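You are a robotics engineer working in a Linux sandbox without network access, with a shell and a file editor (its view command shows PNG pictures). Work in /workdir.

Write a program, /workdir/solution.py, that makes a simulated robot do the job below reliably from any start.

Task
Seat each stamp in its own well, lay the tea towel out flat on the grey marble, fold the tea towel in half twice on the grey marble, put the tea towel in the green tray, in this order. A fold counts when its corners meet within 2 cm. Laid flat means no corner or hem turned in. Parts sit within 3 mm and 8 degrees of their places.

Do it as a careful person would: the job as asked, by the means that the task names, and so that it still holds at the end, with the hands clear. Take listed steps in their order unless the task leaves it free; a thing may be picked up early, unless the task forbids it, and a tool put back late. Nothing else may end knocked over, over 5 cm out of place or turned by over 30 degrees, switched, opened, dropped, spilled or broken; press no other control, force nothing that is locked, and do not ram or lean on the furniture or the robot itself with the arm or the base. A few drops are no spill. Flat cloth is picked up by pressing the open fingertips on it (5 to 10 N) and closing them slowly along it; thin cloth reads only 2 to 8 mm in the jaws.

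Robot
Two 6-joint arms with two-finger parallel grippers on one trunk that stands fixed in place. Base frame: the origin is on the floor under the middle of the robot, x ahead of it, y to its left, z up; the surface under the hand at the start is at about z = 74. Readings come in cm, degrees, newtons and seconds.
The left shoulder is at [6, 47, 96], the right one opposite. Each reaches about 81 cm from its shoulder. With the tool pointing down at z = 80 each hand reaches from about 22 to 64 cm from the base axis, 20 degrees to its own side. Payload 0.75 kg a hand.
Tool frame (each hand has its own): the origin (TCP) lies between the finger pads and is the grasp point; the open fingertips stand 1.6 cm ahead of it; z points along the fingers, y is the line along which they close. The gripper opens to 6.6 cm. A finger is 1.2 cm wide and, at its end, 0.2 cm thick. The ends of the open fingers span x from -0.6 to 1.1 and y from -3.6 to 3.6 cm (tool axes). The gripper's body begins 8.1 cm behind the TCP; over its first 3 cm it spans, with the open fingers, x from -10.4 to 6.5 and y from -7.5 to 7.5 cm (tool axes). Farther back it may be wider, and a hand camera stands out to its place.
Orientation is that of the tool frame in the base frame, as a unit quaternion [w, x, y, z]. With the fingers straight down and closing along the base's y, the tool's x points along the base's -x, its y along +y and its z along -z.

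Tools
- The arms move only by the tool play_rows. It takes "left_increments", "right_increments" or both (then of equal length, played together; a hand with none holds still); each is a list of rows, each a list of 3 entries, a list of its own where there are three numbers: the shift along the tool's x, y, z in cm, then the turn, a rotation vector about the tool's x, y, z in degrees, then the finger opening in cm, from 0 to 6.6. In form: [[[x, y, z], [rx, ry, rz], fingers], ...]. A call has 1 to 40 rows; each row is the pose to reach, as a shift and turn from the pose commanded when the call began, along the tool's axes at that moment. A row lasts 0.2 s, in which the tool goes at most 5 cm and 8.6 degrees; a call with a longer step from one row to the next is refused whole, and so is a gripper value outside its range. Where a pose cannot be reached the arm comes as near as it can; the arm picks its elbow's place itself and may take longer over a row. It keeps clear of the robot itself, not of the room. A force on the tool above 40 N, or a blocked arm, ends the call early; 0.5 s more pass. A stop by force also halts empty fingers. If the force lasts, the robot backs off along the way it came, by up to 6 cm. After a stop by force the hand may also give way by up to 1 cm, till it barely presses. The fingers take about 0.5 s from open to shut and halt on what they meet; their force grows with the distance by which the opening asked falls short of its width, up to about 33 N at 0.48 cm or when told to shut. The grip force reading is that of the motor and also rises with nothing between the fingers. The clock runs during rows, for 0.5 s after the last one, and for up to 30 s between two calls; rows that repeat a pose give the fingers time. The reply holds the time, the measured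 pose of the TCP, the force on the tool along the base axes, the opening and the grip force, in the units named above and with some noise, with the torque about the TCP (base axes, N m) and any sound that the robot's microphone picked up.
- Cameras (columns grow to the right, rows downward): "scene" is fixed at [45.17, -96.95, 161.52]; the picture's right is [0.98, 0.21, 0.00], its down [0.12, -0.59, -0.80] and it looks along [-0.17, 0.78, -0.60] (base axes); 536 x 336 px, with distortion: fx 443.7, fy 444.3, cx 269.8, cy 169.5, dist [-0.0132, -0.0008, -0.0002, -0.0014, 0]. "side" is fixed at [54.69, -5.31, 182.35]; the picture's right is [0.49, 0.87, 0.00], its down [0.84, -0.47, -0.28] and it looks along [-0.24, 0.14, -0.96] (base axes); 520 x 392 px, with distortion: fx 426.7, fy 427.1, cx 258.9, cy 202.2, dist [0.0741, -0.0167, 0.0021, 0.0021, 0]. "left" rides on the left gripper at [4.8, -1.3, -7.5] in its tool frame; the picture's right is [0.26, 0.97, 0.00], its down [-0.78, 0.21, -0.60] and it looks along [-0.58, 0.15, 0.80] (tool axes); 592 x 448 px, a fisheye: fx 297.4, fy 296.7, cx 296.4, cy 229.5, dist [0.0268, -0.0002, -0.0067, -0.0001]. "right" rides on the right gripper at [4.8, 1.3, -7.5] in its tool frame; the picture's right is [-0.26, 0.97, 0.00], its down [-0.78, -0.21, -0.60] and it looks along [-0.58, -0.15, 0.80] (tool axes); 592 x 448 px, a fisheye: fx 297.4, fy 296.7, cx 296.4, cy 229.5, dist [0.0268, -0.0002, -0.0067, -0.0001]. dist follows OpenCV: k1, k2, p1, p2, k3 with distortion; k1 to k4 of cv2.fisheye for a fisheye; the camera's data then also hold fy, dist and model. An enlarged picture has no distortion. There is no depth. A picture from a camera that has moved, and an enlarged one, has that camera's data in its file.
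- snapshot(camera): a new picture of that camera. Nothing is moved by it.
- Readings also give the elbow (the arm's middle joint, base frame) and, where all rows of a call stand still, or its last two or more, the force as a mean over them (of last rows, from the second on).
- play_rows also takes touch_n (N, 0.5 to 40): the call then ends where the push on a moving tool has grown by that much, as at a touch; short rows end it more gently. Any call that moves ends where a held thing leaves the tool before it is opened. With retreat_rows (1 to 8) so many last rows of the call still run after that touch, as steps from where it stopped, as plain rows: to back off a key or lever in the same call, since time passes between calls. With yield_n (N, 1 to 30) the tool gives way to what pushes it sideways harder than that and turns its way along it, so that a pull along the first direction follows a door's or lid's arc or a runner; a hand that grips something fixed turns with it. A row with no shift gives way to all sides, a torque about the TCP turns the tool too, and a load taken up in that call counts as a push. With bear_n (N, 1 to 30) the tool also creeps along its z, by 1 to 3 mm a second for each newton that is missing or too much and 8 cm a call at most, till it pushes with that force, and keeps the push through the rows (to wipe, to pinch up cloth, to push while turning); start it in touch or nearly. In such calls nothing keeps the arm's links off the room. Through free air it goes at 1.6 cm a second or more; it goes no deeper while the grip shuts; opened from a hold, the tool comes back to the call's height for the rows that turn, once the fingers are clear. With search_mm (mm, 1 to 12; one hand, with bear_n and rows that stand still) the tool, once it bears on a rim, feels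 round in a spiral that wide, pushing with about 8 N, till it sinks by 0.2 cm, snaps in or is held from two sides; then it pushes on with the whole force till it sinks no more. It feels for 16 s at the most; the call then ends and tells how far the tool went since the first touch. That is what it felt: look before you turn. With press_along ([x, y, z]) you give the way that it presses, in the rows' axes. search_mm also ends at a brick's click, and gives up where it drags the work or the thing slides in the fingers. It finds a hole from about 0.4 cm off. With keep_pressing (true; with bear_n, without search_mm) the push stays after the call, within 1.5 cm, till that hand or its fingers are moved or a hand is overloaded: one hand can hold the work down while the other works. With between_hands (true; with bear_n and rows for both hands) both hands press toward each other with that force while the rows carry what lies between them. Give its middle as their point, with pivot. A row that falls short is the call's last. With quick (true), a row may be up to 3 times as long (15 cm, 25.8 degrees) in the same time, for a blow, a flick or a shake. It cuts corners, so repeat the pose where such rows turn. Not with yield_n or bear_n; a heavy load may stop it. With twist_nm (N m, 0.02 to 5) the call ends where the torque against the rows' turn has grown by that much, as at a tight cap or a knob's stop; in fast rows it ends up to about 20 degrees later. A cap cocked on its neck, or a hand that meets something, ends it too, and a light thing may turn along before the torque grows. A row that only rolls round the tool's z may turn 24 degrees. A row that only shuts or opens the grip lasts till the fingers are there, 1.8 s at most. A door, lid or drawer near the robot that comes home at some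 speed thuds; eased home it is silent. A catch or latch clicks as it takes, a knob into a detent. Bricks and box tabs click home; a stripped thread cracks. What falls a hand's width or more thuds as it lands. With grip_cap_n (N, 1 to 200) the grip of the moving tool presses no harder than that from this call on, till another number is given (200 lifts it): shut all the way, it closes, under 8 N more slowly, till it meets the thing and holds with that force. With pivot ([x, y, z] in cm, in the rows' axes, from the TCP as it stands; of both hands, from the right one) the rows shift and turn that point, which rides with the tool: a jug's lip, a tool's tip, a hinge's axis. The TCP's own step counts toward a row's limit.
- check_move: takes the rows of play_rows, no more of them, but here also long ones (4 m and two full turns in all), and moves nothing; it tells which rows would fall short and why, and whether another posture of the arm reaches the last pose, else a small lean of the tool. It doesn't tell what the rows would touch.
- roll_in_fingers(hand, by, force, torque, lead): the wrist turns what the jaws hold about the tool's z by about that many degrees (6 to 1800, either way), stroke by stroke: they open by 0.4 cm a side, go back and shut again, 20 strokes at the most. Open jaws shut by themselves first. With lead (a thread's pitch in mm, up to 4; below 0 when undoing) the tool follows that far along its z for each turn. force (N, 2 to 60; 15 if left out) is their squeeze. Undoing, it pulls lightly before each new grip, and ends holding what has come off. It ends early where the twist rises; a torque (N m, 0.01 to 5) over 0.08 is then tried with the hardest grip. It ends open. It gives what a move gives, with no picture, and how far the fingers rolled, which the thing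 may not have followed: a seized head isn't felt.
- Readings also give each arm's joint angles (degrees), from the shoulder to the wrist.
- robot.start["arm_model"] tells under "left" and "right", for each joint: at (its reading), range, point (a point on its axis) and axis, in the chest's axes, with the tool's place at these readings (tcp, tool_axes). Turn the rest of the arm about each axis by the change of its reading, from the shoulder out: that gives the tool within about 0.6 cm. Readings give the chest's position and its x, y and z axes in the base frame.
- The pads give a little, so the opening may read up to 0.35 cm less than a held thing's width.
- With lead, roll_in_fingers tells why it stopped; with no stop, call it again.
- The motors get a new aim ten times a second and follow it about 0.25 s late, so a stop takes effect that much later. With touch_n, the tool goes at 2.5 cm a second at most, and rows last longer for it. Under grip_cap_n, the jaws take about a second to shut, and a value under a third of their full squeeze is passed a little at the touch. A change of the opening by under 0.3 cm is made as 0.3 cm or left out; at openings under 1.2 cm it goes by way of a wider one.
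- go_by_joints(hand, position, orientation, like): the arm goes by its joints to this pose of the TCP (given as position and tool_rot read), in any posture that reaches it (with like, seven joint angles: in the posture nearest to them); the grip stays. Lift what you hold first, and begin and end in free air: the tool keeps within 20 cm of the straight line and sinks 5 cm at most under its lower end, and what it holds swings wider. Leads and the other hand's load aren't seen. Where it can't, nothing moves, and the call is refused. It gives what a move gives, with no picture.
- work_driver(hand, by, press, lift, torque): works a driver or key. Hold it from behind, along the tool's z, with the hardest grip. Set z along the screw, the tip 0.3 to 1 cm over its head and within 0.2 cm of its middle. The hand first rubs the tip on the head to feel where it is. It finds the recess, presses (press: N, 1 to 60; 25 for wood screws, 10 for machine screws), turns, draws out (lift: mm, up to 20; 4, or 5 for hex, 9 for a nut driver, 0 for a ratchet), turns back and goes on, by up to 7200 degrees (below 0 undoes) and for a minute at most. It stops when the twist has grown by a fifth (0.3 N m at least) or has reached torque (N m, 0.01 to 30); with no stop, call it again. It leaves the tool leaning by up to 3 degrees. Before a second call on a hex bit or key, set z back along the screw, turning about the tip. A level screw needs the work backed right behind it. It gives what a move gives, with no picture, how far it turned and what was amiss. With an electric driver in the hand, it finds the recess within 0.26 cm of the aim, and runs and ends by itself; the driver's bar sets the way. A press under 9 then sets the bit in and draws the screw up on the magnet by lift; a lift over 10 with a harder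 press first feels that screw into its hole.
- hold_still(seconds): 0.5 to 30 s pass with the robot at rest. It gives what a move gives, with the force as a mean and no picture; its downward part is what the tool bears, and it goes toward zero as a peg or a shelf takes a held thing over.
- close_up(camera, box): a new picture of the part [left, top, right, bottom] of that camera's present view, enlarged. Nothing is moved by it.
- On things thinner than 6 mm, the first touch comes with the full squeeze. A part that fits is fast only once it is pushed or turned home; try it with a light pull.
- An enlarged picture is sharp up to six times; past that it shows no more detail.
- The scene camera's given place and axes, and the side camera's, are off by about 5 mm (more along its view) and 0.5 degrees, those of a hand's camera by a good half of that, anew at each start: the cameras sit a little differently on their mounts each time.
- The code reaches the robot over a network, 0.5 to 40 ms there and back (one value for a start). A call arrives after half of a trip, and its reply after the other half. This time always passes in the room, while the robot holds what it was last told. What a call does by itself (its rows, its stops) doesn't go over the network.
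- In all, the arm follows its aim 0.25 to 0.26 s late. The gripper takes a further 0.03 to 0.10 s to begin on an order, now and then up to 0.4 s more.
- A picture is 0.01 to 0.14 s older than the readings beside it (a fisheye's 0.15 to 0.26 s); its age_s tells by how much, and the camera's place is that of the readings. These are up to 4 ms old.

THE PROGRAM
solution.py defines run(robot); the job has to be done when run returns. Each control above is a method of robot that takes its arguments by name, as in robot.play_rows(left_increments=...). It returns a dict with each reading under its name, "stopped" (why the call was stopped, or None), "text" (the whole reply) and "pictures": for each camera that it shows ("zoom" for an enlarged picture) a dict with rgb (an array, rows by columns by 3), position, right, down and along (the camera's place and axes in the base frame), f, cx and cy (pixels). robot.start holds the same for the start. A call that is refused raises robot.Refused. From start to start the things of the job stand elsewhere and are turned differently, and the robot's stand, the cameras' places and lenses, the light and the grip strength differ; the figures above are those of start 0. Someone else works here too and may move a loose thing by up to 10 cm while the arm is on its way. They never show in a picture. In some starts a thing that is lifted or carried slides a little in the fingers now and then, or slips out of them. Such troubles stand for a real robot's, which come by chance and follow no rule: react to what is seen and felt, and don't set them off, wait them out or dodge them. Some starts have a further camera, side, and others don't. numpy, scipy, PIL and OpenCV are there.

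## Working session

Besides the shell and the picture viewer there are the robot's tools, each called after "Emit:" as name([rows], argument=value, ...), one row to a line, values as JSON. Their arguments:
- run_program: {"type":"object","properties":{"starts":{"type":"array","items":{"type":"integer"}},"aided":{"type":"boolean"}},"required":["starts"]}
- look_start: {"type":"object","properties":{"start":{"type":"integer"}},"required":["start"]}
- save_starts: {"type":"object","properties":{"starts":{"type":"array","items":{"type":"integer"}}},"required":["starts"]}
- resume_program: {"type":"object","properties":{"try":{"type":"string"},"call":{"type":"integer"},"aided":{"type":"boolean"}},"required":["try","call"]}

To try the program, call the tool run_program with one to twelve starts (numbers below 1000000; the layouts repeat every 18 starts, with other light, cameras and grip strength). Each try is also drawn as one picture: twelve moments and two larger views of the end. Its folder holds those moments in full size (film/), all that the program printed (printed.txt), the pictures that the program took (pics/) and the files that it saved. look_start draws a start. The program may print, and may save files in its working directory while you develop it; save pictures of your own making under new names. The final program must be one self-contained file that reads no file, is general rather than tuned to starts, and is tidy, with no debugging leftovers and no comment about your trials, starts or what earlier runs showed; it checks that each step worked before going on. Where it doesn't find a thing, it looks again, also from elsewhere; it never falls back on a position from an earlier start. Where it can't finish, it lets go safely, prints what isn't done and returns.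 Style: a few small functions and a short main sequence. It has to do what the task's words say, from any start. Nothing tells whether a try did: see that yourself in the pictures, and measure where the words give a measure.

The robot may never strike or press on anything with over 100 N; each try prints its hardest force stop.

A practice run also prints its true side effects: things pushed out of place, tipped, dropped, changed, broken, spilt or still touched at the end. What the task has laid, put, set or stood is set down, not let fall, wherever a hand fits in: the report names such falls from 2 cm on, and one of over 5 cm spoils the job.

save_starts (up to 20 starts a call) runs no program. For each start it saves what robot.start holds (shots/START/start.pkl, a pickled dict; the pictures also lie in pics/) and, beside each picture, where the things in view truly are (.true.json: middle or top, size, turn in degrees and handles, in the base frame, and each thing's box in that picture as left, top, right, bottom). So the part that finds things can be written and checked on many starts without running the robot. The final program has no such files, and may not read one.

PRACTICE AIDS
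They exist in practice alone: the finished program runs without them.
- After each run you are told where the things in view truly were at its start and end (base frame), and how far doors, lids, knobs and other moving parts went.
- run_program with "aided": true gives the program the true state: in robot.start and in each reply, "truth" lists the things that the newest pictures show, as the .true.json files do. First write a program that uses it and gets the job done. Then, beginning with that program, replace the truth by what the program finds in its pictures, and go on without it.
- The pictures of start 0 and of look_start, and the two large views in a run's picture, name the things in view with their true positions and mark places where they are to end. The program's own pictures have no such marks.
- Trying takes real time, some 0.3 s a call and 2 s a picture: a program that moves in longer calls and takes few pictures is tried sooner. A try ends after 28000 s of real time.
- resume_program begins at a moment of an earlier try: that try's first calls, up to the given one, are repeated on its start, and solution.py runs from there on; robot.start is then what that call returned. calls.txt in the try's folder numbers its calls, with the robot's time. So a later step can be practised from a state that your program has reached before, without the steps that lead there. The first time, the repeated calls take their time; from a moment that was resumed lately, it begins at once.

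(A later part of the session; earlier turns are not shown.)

View /tmp/a.png

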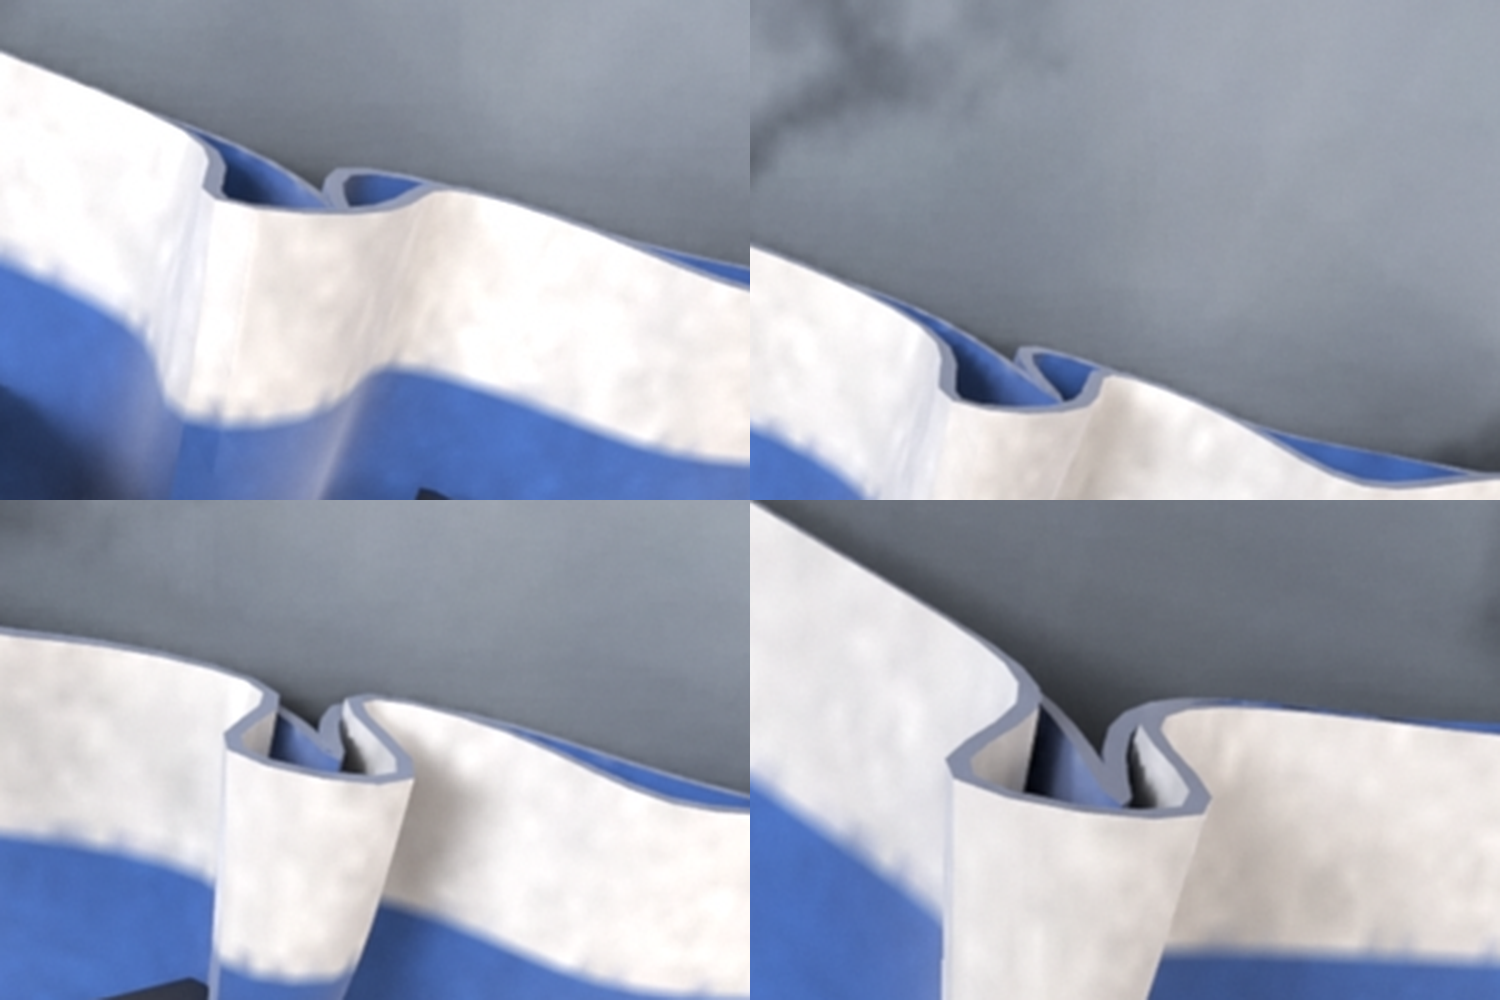

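```bash
cd /workdir; ls; wc -l dev/src/*.py dev/dbg.py; nproc; free -g
```

```text
dev
locks
mont.py
pics
runs
shots
solution.py
start0
  427 dev/src/a_core.py
  154 dev/src/b_stampsee.py
  214 dev/src/c_stamps.py
  139 dev/src/d_clothsee.py
  309 dev/src/e_cloth.py
   92 dev/src/f_fold.py
  195 dev/dbg.py
 1530 total
2
               total        used        free      shared  buff/cache   available
Mem:               3           0           3           0           0           3
Swap:              0           0           0
```

```bash
cd /workdir; cat dev/src/a_core.py
```

```text
"""Seat the biscuit stamps, then spread, fold and put away the tea towel.

Lengths are in cm, angles in degrees, and places in the robot's base frame.
"""
import itertools
from collections import namedtuple

import cv2
import numpy as np
from scipy import ndimage
from scipy.optimize import least_squares, minimize
from scipy.spatial.transform import Rotation as Rot

TABLE = 74.0
HANDS = ("left", "right")
OTHER = {"left": "right", "right": "left"}
SIGN = {"left": -1, "right": 1}
SHOULDER = {"left": np.array([6.0, 47, 96]), "right": np.array([6.0, -47, 96])}
UPPER_ARM, FOREARM, HAND, CRANK = 30.58, 30.0, 19.97, 11.25
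LIMITS = np.array([[-175, 175], [-104, 70], [CRANK + 26, 178], [-175, 175], [-105, 126], [-175, 175]])
FINGERTIP = 1.65
OPEN = 6.6


class Trouble(Exception):
    """A step did not work out."""


# ---------------------------------------------------------------- geometry

def vec(*values):
    return np.array(values, float)


def unit(v):
    return np.asarray(v, float) / max(np.linalg.norm(v), 1e-9)


def norm(v):
    return np.linalg.norm(v, axis=-1)


def wrap(angle, period=360):
    return (angle + period / 2) % period - period / 2


def bearing(v):
    return np.degrees(np.arctan2(v[1], v[0]))


def way(angle):
    return vec(np.cos(np.radians(angle)), np.sin(np.radians(angle)))


def at(point, z):
    return vec(point[0], point[1], z)


def rz(angle):
    return Rot.from_rotvec([0, 0, np.radians(angle)])


def ry(angle):
    return Rot.from_rotvec([0, np.radians(angle), 0])


def tool(yaw, lean=0, toward=None):
    """Fingers down with the camera looking along yaw, then tipped by lean to point toward a bearing."""
    toward = yaw if toward is None else toward
    return rz(toward) * ry(-lean) * rz(yaw - toward) * ry(180)


def heading(hand, point):
    return bearing(np.asarray(point)[:2] - SHOULDER[hand][:2])


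def forward(hand, q):
    """Pose of the tool for six joint angles."""
    s = SIGN[hand]
    base = rz(s * q[0])
    fore = base * ry(q[1] + q[2])
    turn = fore * rz(s * q[3]) * ry(q[4]) * rz(s * q[5])
    elbow = SHOULDER[hand] + (base * ry(q[1] + CRANK)).apply([0, 0, UPPER_ARM])
    return elbow + fore.apply([0, 0, FOREARM]) + turn.apply([0, 0, HAND]), turn


def inverse(hand, point, turn, near=None):
    """Joint angles for a pose of the tool, with the wrist as near to a given posture as it can be."""
    s = SIGN[hand]
    wrist = point - turn.apply([0, 0, HAND]) - SHOULDER[hand]
    span, swing = norm(wrist), bearing(wrist)
    tip = np.degrees(np.arctan2(norm(wrist[:2]), wrist[2]))
    inner, outer = (np.degrees(np.arccos(np.clip((a * a + span * span - b * b) / (2 * a * span), -1, 1)))
                    for a, b in ((UPPER_ARM, FOREARM), (FOREARM, UPPER_ARM)))
    rest = (rz(swing) * ry(tip + outer)).inv() * turn
    along = rest.apply([0, 0, 1])
    roll, bend = bearing(along), np.degrees(np.arccos(np.clip(along[2], -1, 1)))
    postures = []
    for r, b in ((roll, bend), (wrap(roll + 180), -bend)):
        spin = bearing(((rz(r) * ry(b)).inv() * rest).apply([1, 0, 0]))
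        postures.append(vec(s * swing, tip - inner - CRANK, inner + outer + CRANK, s * r, b, s * spin))
    return min(postures, key=lambda q: abs(q[3]) if near is None else np.abs(q - near)[3:].sum())


def room(hand, point, turn):
    """How many degrees the tightest joint has left at this pose."""
    q = inverse(hand, point, turn)
    return min((q - LIMITS[:, 0]).min(), (LIMITS[:, 1] - q).min())


def upright(hand, point, yaw=None, least=0):
    """The most upright turn of the tool with which the hand reaches the point."""
    toward = heading(hand, point)
    turns = [tool(toward if yaw is None else yaw, lean, toward) for lean in np.arange(least, 120, 2)]
    return next((turn for turn in turns if room(hand, point, turn) >= 5), turns[0])


def droop(q, sense):
    """How far short of their commands friction and weight leave joints that last moved in this sense."""
    levers = np.sin(np.radians([q[1] + CRANK, q[1] + q[2], q[1] + q[2] + q[4]]))
    rising = vec(-0.16, 0.7 * levers[0] - 0.2, -0.15, -0.06, -0.15, -0.22)
    falling = vec(0.16, 0.25 + levers @ [1.65, 1.2, 0.3], 0.75, 0.06, 0.3, 0.22)
    return (rising + falling + sense * (rising - falling)) / 2


# ---------------------------------------------------------------- the robot

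class Arms:
    """The robot, driven by the true poses of its tools rather than by the motors' readings."""

    def __init__(self, robot):
        self.robot, self.read = robot, dict(robot.start)
        self.error = {h: np.zeros(12) for h in HANDS}
        self.grip = {h: OPEN for h in HANDS}
        self.sense = {h: np.zeros(6) for h in HANDS}
        self.sent, self.aim, self.moving = {}, {}, False
        for hand in HANDS:
            self.forget_aim(hand)

    def motor_pose(self, hand):
        w, x, y, z = self.read[hand + "_tool_rot"]
        return vec(*self.read[hand + "_position"]), Rot.from_quat([x, y, z, w])

    def motor_joints(self, hand):
        return inverse(hand, *self.motor_pose(hand), np.delete(self.read[hand + "_joint angles"], 2))

    def joints(self, hand):
        return self.motor_joints(hand) + self.error[hand][:6]

    def pose(self, hand):
        return forward(hand, self.joints(hand))

    def goal(self, hand):
        return forward(hand, self.aim[hand])

    def gap(self, hand):
        return self.read[hand + "_finger_gap"]

    def forget_aim(self, hand):
        """The robot has dropped its command for the place where the hand now is."""
        self.sent[hand], self.aim[hand] = self.motor_joints(hand), self.joints(hand)

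    def recover_aim(self, hand):
        """Tell the robot's present command from where the hand hangs after a move through free air."""
        self.aim[hand] = self.joints(hand)
        self.sent[hand] = self.motor_joints(hand) - droop(self.aim[hand], self.sense[hand])

    def call(self, control, **arguments):
        reply = getattr(self.robot, control)(**arguments)
        self.read.update(reply)
        self.moving = control != "hold_still"
        return reply

    def wait(self, seconds=0.5):
        self.call("hold_still", seconds=seconds)

    def command(self, hand, q, before):
        """Motor angles that bring the joints from before to q."""
        change = q - before
        self.sense[hand] = np.where(np.abs(change) > 0.02, np.sign(change), self.sense[hand])
        return q - self.error[hand][:6] - droop(q, self.sense[hand])

    def send(self, rows, **options):
        """Play rows of motor angles and opening. False if the robot stopped early."""
        table = {h: np.vstack([np.r_[self.sent[h], self.grip[h]], rows[h]]) for h in rows}
        parts = 1
        for hand, t in table.items():
            poses = [forward(hand, q) for q in t]
            steps = [max(norm(b[0] - a[0]) / 4.4, np.degrees((a[1].inv() * b[1]).magnitude()) / 7.6) for a, b in zip(poses, poses[1:])]
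            parts = np.maximum(parts, np.maximum(steps, np.abs(np.diff(t, axis=0)).max(1) / 15))
        ticks = np.r_[0, np.cumsum(np.ceil(parts))]
        for first in np.arange(0, ticks[-1], 40):
            now = np.arange(first + 1, min(first + 40, ticks[-1]) + 1)
            increments = {}
            for hand, t in table.items():
                origin, axes = forward(hand, self.sent[hand])
                increments[hand + "_increments"] = played = []
                for row in np.transpose([np.interp(now, ticks, column) for column in t.T]):
                    point, turn = forward(hand, row)
                    played.append([axes.inv().apply(point - origin).tolist(),
                                   np.degrees((axes.inv() * turn).as_rotvec()).tolist(), float(np.clip(row[6], 0, OPEN))])
                self.sent[hand], self.grip[hand] = row[:6], row[6]
            reply = self.call("play_rows", **increments, **options)
            cut = bool(reply["stopped"]) or "out of reach" in reply["text"]
            if cut or "bear_n" in options:
                for hand in rows:
                    self.forget_aim(hand)
            if cut:
                return False
        return True

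    def follow(self, paths, step=2.5, **options):
        """Take the hands together along straight lines through (point, turn, opening); None keeps a value."""
        last = {h: (*self.goal(h), self.grip[h]) for h in paths}
        rows = {h: [] for h in paths}
        for stage in zip(*paths.values()):
            ends = {h: [old if new is None else new for new, old in zip(stop, last[h])] for h, stop in zip(paths, stage)}
            swings = {h: (last[h][1].inv() * ends[h][1]).as_rotvec() for h in paths}
            count = int(np.ceil(max(max(norm(ends[h][0] - last[h][0]) / step, np.degrees(norm(swings[h])) / 7, 0.5)
                                    for h in paths)))
            for hand, share in itertools.product(paths, np.arange(1, count + 1) / count):
                (p0, turn, g0), (p1, _, g1) = last[hand], ends[hand]
                q = inverse(hand, p0 + share * (p1 - p0), turn * Rot.from_rotvec(share * swings[hand]), self.aim[hand])
                rows[hand].append(np.r_[self.command(hand, q, self.aim[hand]), g0 + share * (g1 - g0)])
                self.aim[hand] = q
            last = ends
        return self.send(rows, **options)

    def move(self, hand, point=None, turn=None, grip=None, **options):
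        return self.follow({hand: [(point, turn, grip)]}, **options)

    def shift(self, hand, by, **options):
        return self.move(hand, self.goal(hand)[0] + by, **options)

    def fingers(self, hand, *openings, **options):
        return self.send({hand: [np.r_[self.sent[hand], g] for g in openings]}, **options)

    def jump(self, hand, point, turn):
        """Go through free air by the joints, which also changes the arm's posture where needed."""
        q = inverse(hand, point, turn)
        motors = self.command(hand, q, self.joints(hand))
        position, axes = forward(hand, motors)
        try:
            reply = self.call("go_by_joints", hand=hand, position=position.tolist(),
                              orientation=np.roll(axes.as_quat(), 1).tolist(), like=np.insert(motors, 2, 0).tolist())
        except self.robot.Refused:
            return self.move(hand, point, turn)
        self.sent[hand], self.aim[hand] = motors, q
        if reply["stopped"]:
            self.forget_aim(hand)
        return not reply["stopped"]

    def sink(self, hand, point, give=0.55):
        """Go down to a point in stages. False if the hand is held up on the way."""
        start = self.goal(hand)[0]
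        stages = max(1, int(np.ceil(norm(point - start) / 1.8)))
        for share in np.arange(1, stages + 1) / stages:
            if not self.move(hand, start + share * (point - start), step=0.7) or self.pose(hand)[0][2] > self.goal(hand)[0][2] + give:
                return False
        return True

    def lower_onto(self, hand, point, turn, within=0.05, tries=3):
        """Come down to a point from just above it, anew and corrected until the hand is really there."""
        aim, back = point, at(0.6 * way(heading(hand, point) + 135), 1.6)
        for _ in range(tries):
            if not self.follow({hand: [(aim + back, turn, None), (aim + back / 3, None, None), (aim, None, None)]}, step=0.9):
                return False
            miss = point - self.pose(hand)[0]
            if norm(miss * [1, 1, 0.2]) < within:
                break
            aim = aim + 0.8 * miss
        return True

    def park(self, hand):
        point = vec(26, -58 * SIGN[hand], 104)
        self.jump(hand, point, upright(hand, point))

    def look(self, hand, around=None):
        """A picture from a hand's camera, with its true place; enlarged to the given points, if any."""
        if self.moving:
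            self.wait()
        if around is None:
            picture = self.robot.snapshot(camera=hand)["pictures"][hand]
        else:
            spots = project(self.camera(hand), around)
            size = vec(*self.robot.start["pictures"][hand]["rgb"].shape[1::-1])
            box = np.r_[np.clip(spots.min(0), 0, size - 40), np.clip(spots.max(0), 40, size)]
            picture = self.robot.close_up(camera=hand, box=box.tolist())["pictures"]["zoom"]
        return corrected(dict(picture, rgb=brightened(picture["rgb"])), hand, self.motor_joints(hand), self.error[hand])

    def camera(self, hand):
        """Where the hand's camera now is, without taking a picture."""
        first = Arms(self.robot).motor_pose(hand)
        picture = carried(self.robot.start["pictures"][hand], first, self.motor_pose(hand))
        return corrected(picture, hand, self.motor_joints(hand), self.error[hand])


# ---------------------------------------------------------------- cameras

def brightened(rgb):
    """The picture as it is, or smoothed and scaled up if the camera gave it far too little light."""
    level = np.percentile(rgb, 75)
    return rgb if level > 70 else np.uint8(np.minimum(cv2.GaussianBlur(np.float32(rgb), (0, 0), 1) * 160 / max(level, 1), 255))


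def carried(camera, old, new):
    """The camera after the frame that it rides on has gone from one pose to another."""
    turn = new[1] * old[1].inv()
    axes = {name: turn.apply(vec(*camera[name])) for name in ("right", "down", "along")}
    return dict(camera, position=new[0] + turn.apply(camera["position"] - old[0]), **axes)


def corrected(camera, hand, q, error):
    """A hand camera's true place, given the errors of the six joints and of its mount."""
    point, turn = forward(hand, q + error[:6])
    true = point + turn.apply(error[6:9]), turn * Rot.from_rotvec(np.radians(error[9:]))
    return carried(camera, forward(hand, q), true)


def project(camera, points):
    """Pixels at which points show."""
    offset = np.asarray(points, float) - camera["position"]
    x, y, z = (offset @ camera[name] for name in ("right", "down", "along"))
    k = camera.get("dist")
    if camera.get("model") == "fisheye":
        r = np.hypot(x, y) + 1e-9
        t = np.minimum(np.arctan2(r, z), 1.4)
        bent = t * np.polyval([*k[::-1], 1], t * t) / r
        u, v = x * bent, y * bent
    else:
        u, v = x / np.maximum(z, 1e-3), y / np.maximum(z, 1e-3)
        if k is not None:
            r2 = np.minimum(u * u + v * v, 1)
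            g = np.polyval([k[4], k[1], k[0], 1], r2)
            u, v = u * g + 2 * k[2] * u * v + k[3] * (r2 + 2 * u * u), v * g + k[2] * (r2 + 2 * v * v) + 2 * k[3] * u * v
    return np.stack([camera["f"] * u + camera["cx"], camera.get("fy", camera["f"]) * v + camera["cy"]], -1)


def grid(low, high, z, scale):
    """Points of a level plane: rows run along x and columns along y, scale to the cm."""
    x, y = np.meshgrid(np.arange(low[0], high[0], 1 / scale), np.arange(low[1], high[1], 1 / scale), indexing="ij")
    return np.dstack([x, y, np.full_like(x, z)])


def redraw(camera, points):
    """The colours that the picture shows at a grid of points; black outside of it."""
    spots = project(camera, points).astype(np.float32)
    return cv2.remap(np.asarray(camera["rgb"]), spots[..., 0], spots[..., 1], cv2.INTER_LINEAR)


def blueness(rgb):
    return np.log((rgb[..., 2] + 8.0) / (rgb[..., 0] + 8.0))


# ---------------------------------------------------------------- calibration

CALIBRATION_VIEWS = [(32, 4, 93, 0, 0), (42, 10, 94, 85, 0), (50, 5, 96, 0, 30),
                     (44, 9, 90, -85, 10), (36, 12, 101, 40, 0), (46, 0, 92, -40, 20)]


def table_marks(picture):
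    """Distinct spots in the grain of the worktop: their places and their looks."""
    centre = picture["position"]
    points = grid(centre - 30, centre + 30, TABLE, 8)
    rgb = redraw(picture, points)
    grey = np.log(rgb.mean(2, dtype=np.float32) + 10)
    grain = np.uint8(np.clip(128 + 700 * (cv2.GaussianBlur(grey, (0, 0), 1) - cv2.GaussianBlur(grey, (0, 0), 10)), 0, 255))
    plain = (rgb.min(2) > 40) & (np.abs(blueness(rgb)) < 0.7) & (norm((points - centre)[..., :2]) < 1.7 * (centre[2] - TABLE))
    sift = cv2.SIFT_create(1500, contrastThreshold=0.015)
    found = sift.detect(grain, cv2.erode(np.uint8(plain), np.ones((13, 13))))
    marks, looks = sift.compute(grain, [cv2.KeyPoint(*spot, size, 0, 0, octave)
                                        for spot, size, octave in {(m.pt, m.size, m.octave) for m in found}])
    return points[0, 0] + np.reshape([[m.pt[1] / 8, m.pt[0] / 8, 0] for m in marks], (-1, 3)), looks


def same_marks(first, second):
    """Places of the marks that two pictures share."""
    (here, a), (there, b) = first, second
    if min(len(here), len(there)) < 5:
        return here[:0], there[:0]
    unlike = (a * a).sum(1)[:, None] + (b * b).sum(1) - 2 * a @ b.T
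    unlike[norm(here[:, None] - there) > 7] = 1e9
    best, two = unlike.argmin(1), np.partition(unlike, 1, axis=1)
    sure = (two[:, 0] < 0.55 * two[:, 1]) & (two[:, 1] < 1e9) & (unlike.argmin(0)[best] == np.arange(len(best)))
    return here[sure], there[best[sure]]


def fit_errors(views):
    """Joint and mount errors of both arms that make all views agree, and how many marks then do."""
    pairs = [(i, j, *same_marks(views[i][3], views[j][3])) for i, j in itertools.combinations(range(len(views)), 2)]
    spread = np.tile([1.5, 1, 1, 4, 2, 4] + [0.3] * 6, 2)

    def misses(errors):
        seen = [(picture, corrected(picture, hand, q, errors.reshape(2, 12)[HANDS.index(hand)])) for hand, q, picture, _ in views]
        turns = [np.linalg.solve(*([c["right"], c["down"], c["along"]] for c in pair)) for pair in seen]

        def on_table(i, marks):
            rays, eye = (marks - seen[i][0]["position"]) @ turns[i], seen[i][1]["position"]
            return eye[:2] + rays[:, :2] * (TABLE - eye[2]) / rays[:, 2:]
        return np.vstack([on_table(i, a) - on_table(j, b) for i, j, a, b in pairs])

    errors = np.zeros(24)
    for tolerance in (3, 1.5, 0.7, 0.3, 0.15, 0.1, 0.1):
        trust = 1 / np.sqrt(1 + (norm(misses(errors)) / tolerance) ** 2)[:, None]
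        errors = least_squares(lambda e: np.r_[(trust * misses(e)).ravel(), 0.3 * e / spread], errors, max_nfev=3).x
    return errors.reshape(2, 12), int((norm(misses(errors)) < 0.25).sum())


def calibrate(arms):
    """Learn how the tools truly stand, from views of the worktop in varied postures."""
    views = []
    arms.park("right")
    for extra in (0, 8):
        for hand in HANDS:
            for x, y, z, spin, lean in CALIBRATION_VIEWS:
                point = vec(x, -SIGN[hand] * (y + extra) + 8, z + extra / 2)
                arms.jump(hand, point, upright(hand, point, heading(hand, point) + spin, lean))
                picture = arms.look(hand)
                views.append((hand, arms.motor_joints(hand), picture, table_marks(picture)))
            arms.park(hand)
        errors, agreeing = fit_errors(views)
        if agreeing > 300:
            arms.error = dict(zip(HANDS, errors))
            for hand in HANDS:
                arms.aim[hand] = arms.joints(hand)
            return [corrected(picture, hand, q, arms.error[hand]) for hand, q, picture, _ in views]
    raise Trouble("the hand cameras could not be calibrated")
```

```bash
cd /workdir; cat dev/src/d_clothsee.py
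```

```text
# ---------------------------------------------------------------- seeing marble, tray and towel

MARBLE, TRAY, TRAY_RIM, TRAY_FLOOR = vec(38, 50), vec(27, 20.5), TABLE + 2.2, TABLE + 0.4
LENGTH, WIDTH, BLUE_STRIPE, WHITE_STRIPE = 44.0, 30.2, 3.2, 1.2
WORKTOP = vec(12, -40), vec(72, 80)
SCALE = 6

Corner = namedtuple("Corner", "score place along across sense")


def disc(radius):
    return cv2.getStructuringElement(cv2.MORPH_ELLIPSE, (2 * round(radius * SCALE) + 1,) * 2)


def largest(mask):
    parts, count = ndimage.label(mask)
    return parts == 1 + np.argmax(np.bincount(parts.ravel(), minlength=2)[1:])


def rectangle(places):
    """Middle, size and bearing of the long side of the smallest rectangle round some places."""
    middle, size, angle = cv2.minAreaRect(np.float32(places[:, :2]))
    return vec(*middle), vec(max(size), min(size)), wrap(angle + 90 * (size[1] > size[0]), 180)


def see_marble(picture):
    """Middle of the marble, as the oblong with the best border of grey against wood, and that border's contrast."""
    points = grid(*WORKTOP, TABLE, SCALE)
    rgb = redraw(picture, points)
    warmth = np.where(rgb.max(2) > 40, np.clip(-blueness(rgb), -0.05, 0.45), 0.15)
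    rows, columns = np.int32(MARBLE * SCALE)
    border = np.pad(np.pad(np.zeros((rows - 2 * SCALE, columns - 2 * SCALE)), SCALE, constant_values=-1), SCALE, constant_values=1)
    contrast = cv2.filter2D(warmth, -1, border - border.mean() * np.abs(border) / np.abs(border).mean()) / (border > 0).sum()
    return points[np.unravel_index(contrast.argmax(), contrast.shape)][:2], contrast.max()


def see_tray(picture):
    """Middle, size and bearing of the largest green thing; None if there is none."""
    points = grid(*WORKTOP, TRAY_RIM, SCALE)
    red, green, blue = np.moveaxis(np.log(cv2.GaussianBlur(redraw(picture, points), (0, 0), 1) + np.float32(8)), 2, 0)
    mask = ndimage.binary_opening((green - red > 0.17) & (green - blue > 0.12 * (green - red)), disc(0.2))
    mask &= largest(cv2.dilate(np.uint8(mask), disc(1.5)))
    return rectangle(points[mask]) if mask.sum() > 60 * SCALE ** 2 else None


class Towel:
    """The towel on the worktop, between two corners of a box, as pictures of equal bands of that box show it."""

    def __init__(self, pictures, low, high, height=TABLE):
        self.points = grid(low, high, height + 0.1, SCALE)
        bands = map(redraw, pictures, np.array_split(self.points, len(pictures)))
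        self.rgb = cv2.GaussianBlur(np.vstack(list(bands)), (0, 0), 0.7)
        level = np.log(self.rgb + np.float32(8))
        tint = np.minimum(level[..., 2] - level[..., 0], 3 * (level[..., 2] - level[..., 1]))
        grey = (np.abs(tint) < 0.25) & (self.rgb.min(2) > 40)
        cast, light = (np.median(values[grey]) if grey.any() else 0 for values in (tint, self.rgb.max(2)))
        self.hidden = ndimage.binary_opening((self.rgb.max(2) <= 0.45 * light) & (tint < cast + 0.4), disc(0.4))
        blue = ndimage.binary_opening((tint > cast + 0.25) & (level[..., 1] > level[..., 0]) & ~self.hidden, disc(0.3))
        self.shape = ndimage.binary_fill_holes(largest(cv2.morphologyEx(np.uint8(blue), cv2.MORPH_CLOSE, disc(1.2))))
        self.blue = blue & self.shape
        self.places = self.points[self.shape][:, :2]
        if len(self.places) < 5 * SCALE ** 2:
            raise Trouble("the towel is not where it was expected")
        self.edge = max(cv2.findContours(np.uint8(self.shape), cv2.RETR_EXTERNAL, cv2.CHAIN_APPROX_NONE)[0], key=len)[:, 0, ::-1]
        self.outline = self.points[tuple(self.edge.T)][:, :2]

    def corners(self):
        """What looks most like corners of its blue part, best first, with the ways along the long and the short side."""
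        u, v = np.meshgrid(np.arange(-2.9, 7, 0.4), np.arange(-1.9, 4, 0.4), indexing="ij")
        inside = (u > 0) & (v > 0)
        stripe = inside & (u % (BLUE_STRIPE + WHITE_STRIPE) < BLUE_STRIPE)
        near = np.exp(-np.hypot(u, v) / 4)
        weights = sum(share * part * near / near[part].sum() for share, part in ((1, stripe), (-0.3, inside & ~stripe), (-1.5, ~inside)))
        blue = np.pad(np.float32(self.blue), 9 * SCALE)
        covered = np.pad(np.float32(self.shape | self.hidden), 9 * SCALE, constant_values=1)
        turns, scores = list(itertools.product(range(0, 360, 6), (90, -90))), []
        for angle, side in turns:
            offsets = np.int32(np.round(SCALE * (u[..., None] * way(angle) + v[..., None] * way(angle + side) + 9)))
            scores.append(sum(image[tuple(np.moveaxis(self.edge[:, None] + offsets[part], 2, 0))] @ weights[part]
                              for image, part in ((blue, inside), (covered, ~inside))))
        scores, places, found = np.array(scores), self.outline, []
        while scores.max() > 0.3:
            turn, spot = np.unravel_index(scores.argmax(), scores.shape)
            found.append(Corner(scores.max(), places[spot], way(turns[turn][0]), way(sum(turns[turn])), turns[turn][1] // 90))
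            scores[:, norm(places - places[spot]) < 4] = 0
        return found

    def frame(self, facing=90):
        """Middle and size of the rectangle round its blue part, and the ways along the long and the short side."""
        middle, size, angle = rectangle(self.places)
        angle = wrap(angle - facing, 180) + facing
        return middle, size, way(angle), way(angle - 90)

    def quadrilateral(self, facing=90):
        """Where straight lines along its four sides meet, in order round it, a long side first."""
        middle, size, along, across = self.frame(facing)
        lines = []
        for out, (reach, half) in zip((along, across, -along, -across), itertools.cycle((size / 2, size[::-1] / 2))):
            side = way(bearing(out) + 90)
            depth, place = (self.outline - middle) @ out, (self.outline - middle) @ side
            near = (depth > max(reach - 4, 0)) & (np.abs(place) < half - 2)
            slope, offset = np.polyfit(place[near], depth[near], 1) if near.sum() > 10 else (0, reach)
            lines.append(np.r_[out - slope * side, offset])
        return np.array([middle + np.linalg.solve([a[:2], b[:2]], [a[2], b[2]]) for a, b in zip(lines, np.roll(lines, -1, 0))])

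    def misfit(self, length, width):
        """By how many cm, at worst, it differs from a whole rectangle of this size."""
        tips = self.quadrilateral()
        sides = norm(np.roll(tips, -1, 0) - tips) - [length, width, length, width]
        bulges = [cv2.pointPolygonTest(np.float32(tips), place.tolist(), True) for place in self.outline[::3]]
        return max(np.abs(sides).max() / 1.3, np.abs(bulges).max(), max(norm(self.outline - tip).min() for tip in tips))

    def colours(self, places):
        rows, columns = np.moveaxis((places - self.points[0, 0, :2]) * SCALE, -1, 0).astype(np.float32)
        return np.log(cv2.remap(self.rgb, columns, rows, cv2.INTER_LINEAR) + np.float32(8))

    def hem_end(self):
        """1 if, lying flat, it has its white hem at the left end, else -1."""
        a, b, c, d = self.quadrilateral()
        unlike = []
        for ends, out in (((a, d), unit(a - b)), ((b, c), unit(b - a))):
            line = np.linspace(*ends, 60)[3:-3, None]
            beyond, stripe = (self.colours(line + np.outer(start + vec(0.4, 0.6, 0.8), out)) for start in (0, -BLUE_STRIPE - WHITE_STRIPE))
            unlike.append(np.abs(beyond - stripe).mean())
        return 1 if unlike[0] < unlike[1] else -1

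    def white_stripe(self, point, along):
        """The place on the middle line of the white stripe that is nearest to a point."""
        offsets = self.points[self.blue][:, :2] - point
        phases = offsets[norm(offsets) < 6.6] @ along * 2 * np.pi / (BLUE_STRIPE + WHITE_STRIPE)
        taper = np.cos(norm(offsets[norm(offsets) < 6.6]) / 6.6 * np.pi / 2)
        return point + along * np.angle(-taper @ np.exp(1j * phases)) * (BLUE_STRIPE + WHITE_STRIPE) / (2 * np.pi)

    def end_of(self, point, out):
        """Where a line from a point leaves it."""
        band = self.places[np.abs((self.places - point) @ way(bearing(out) + 90)) < 2.2]
        if len(band) < 5 * SCALE ** 2:
            raise Trouble("the towel is no longer where it was")
        return point + out * np.percentile((band - point) @ out, 99)
```

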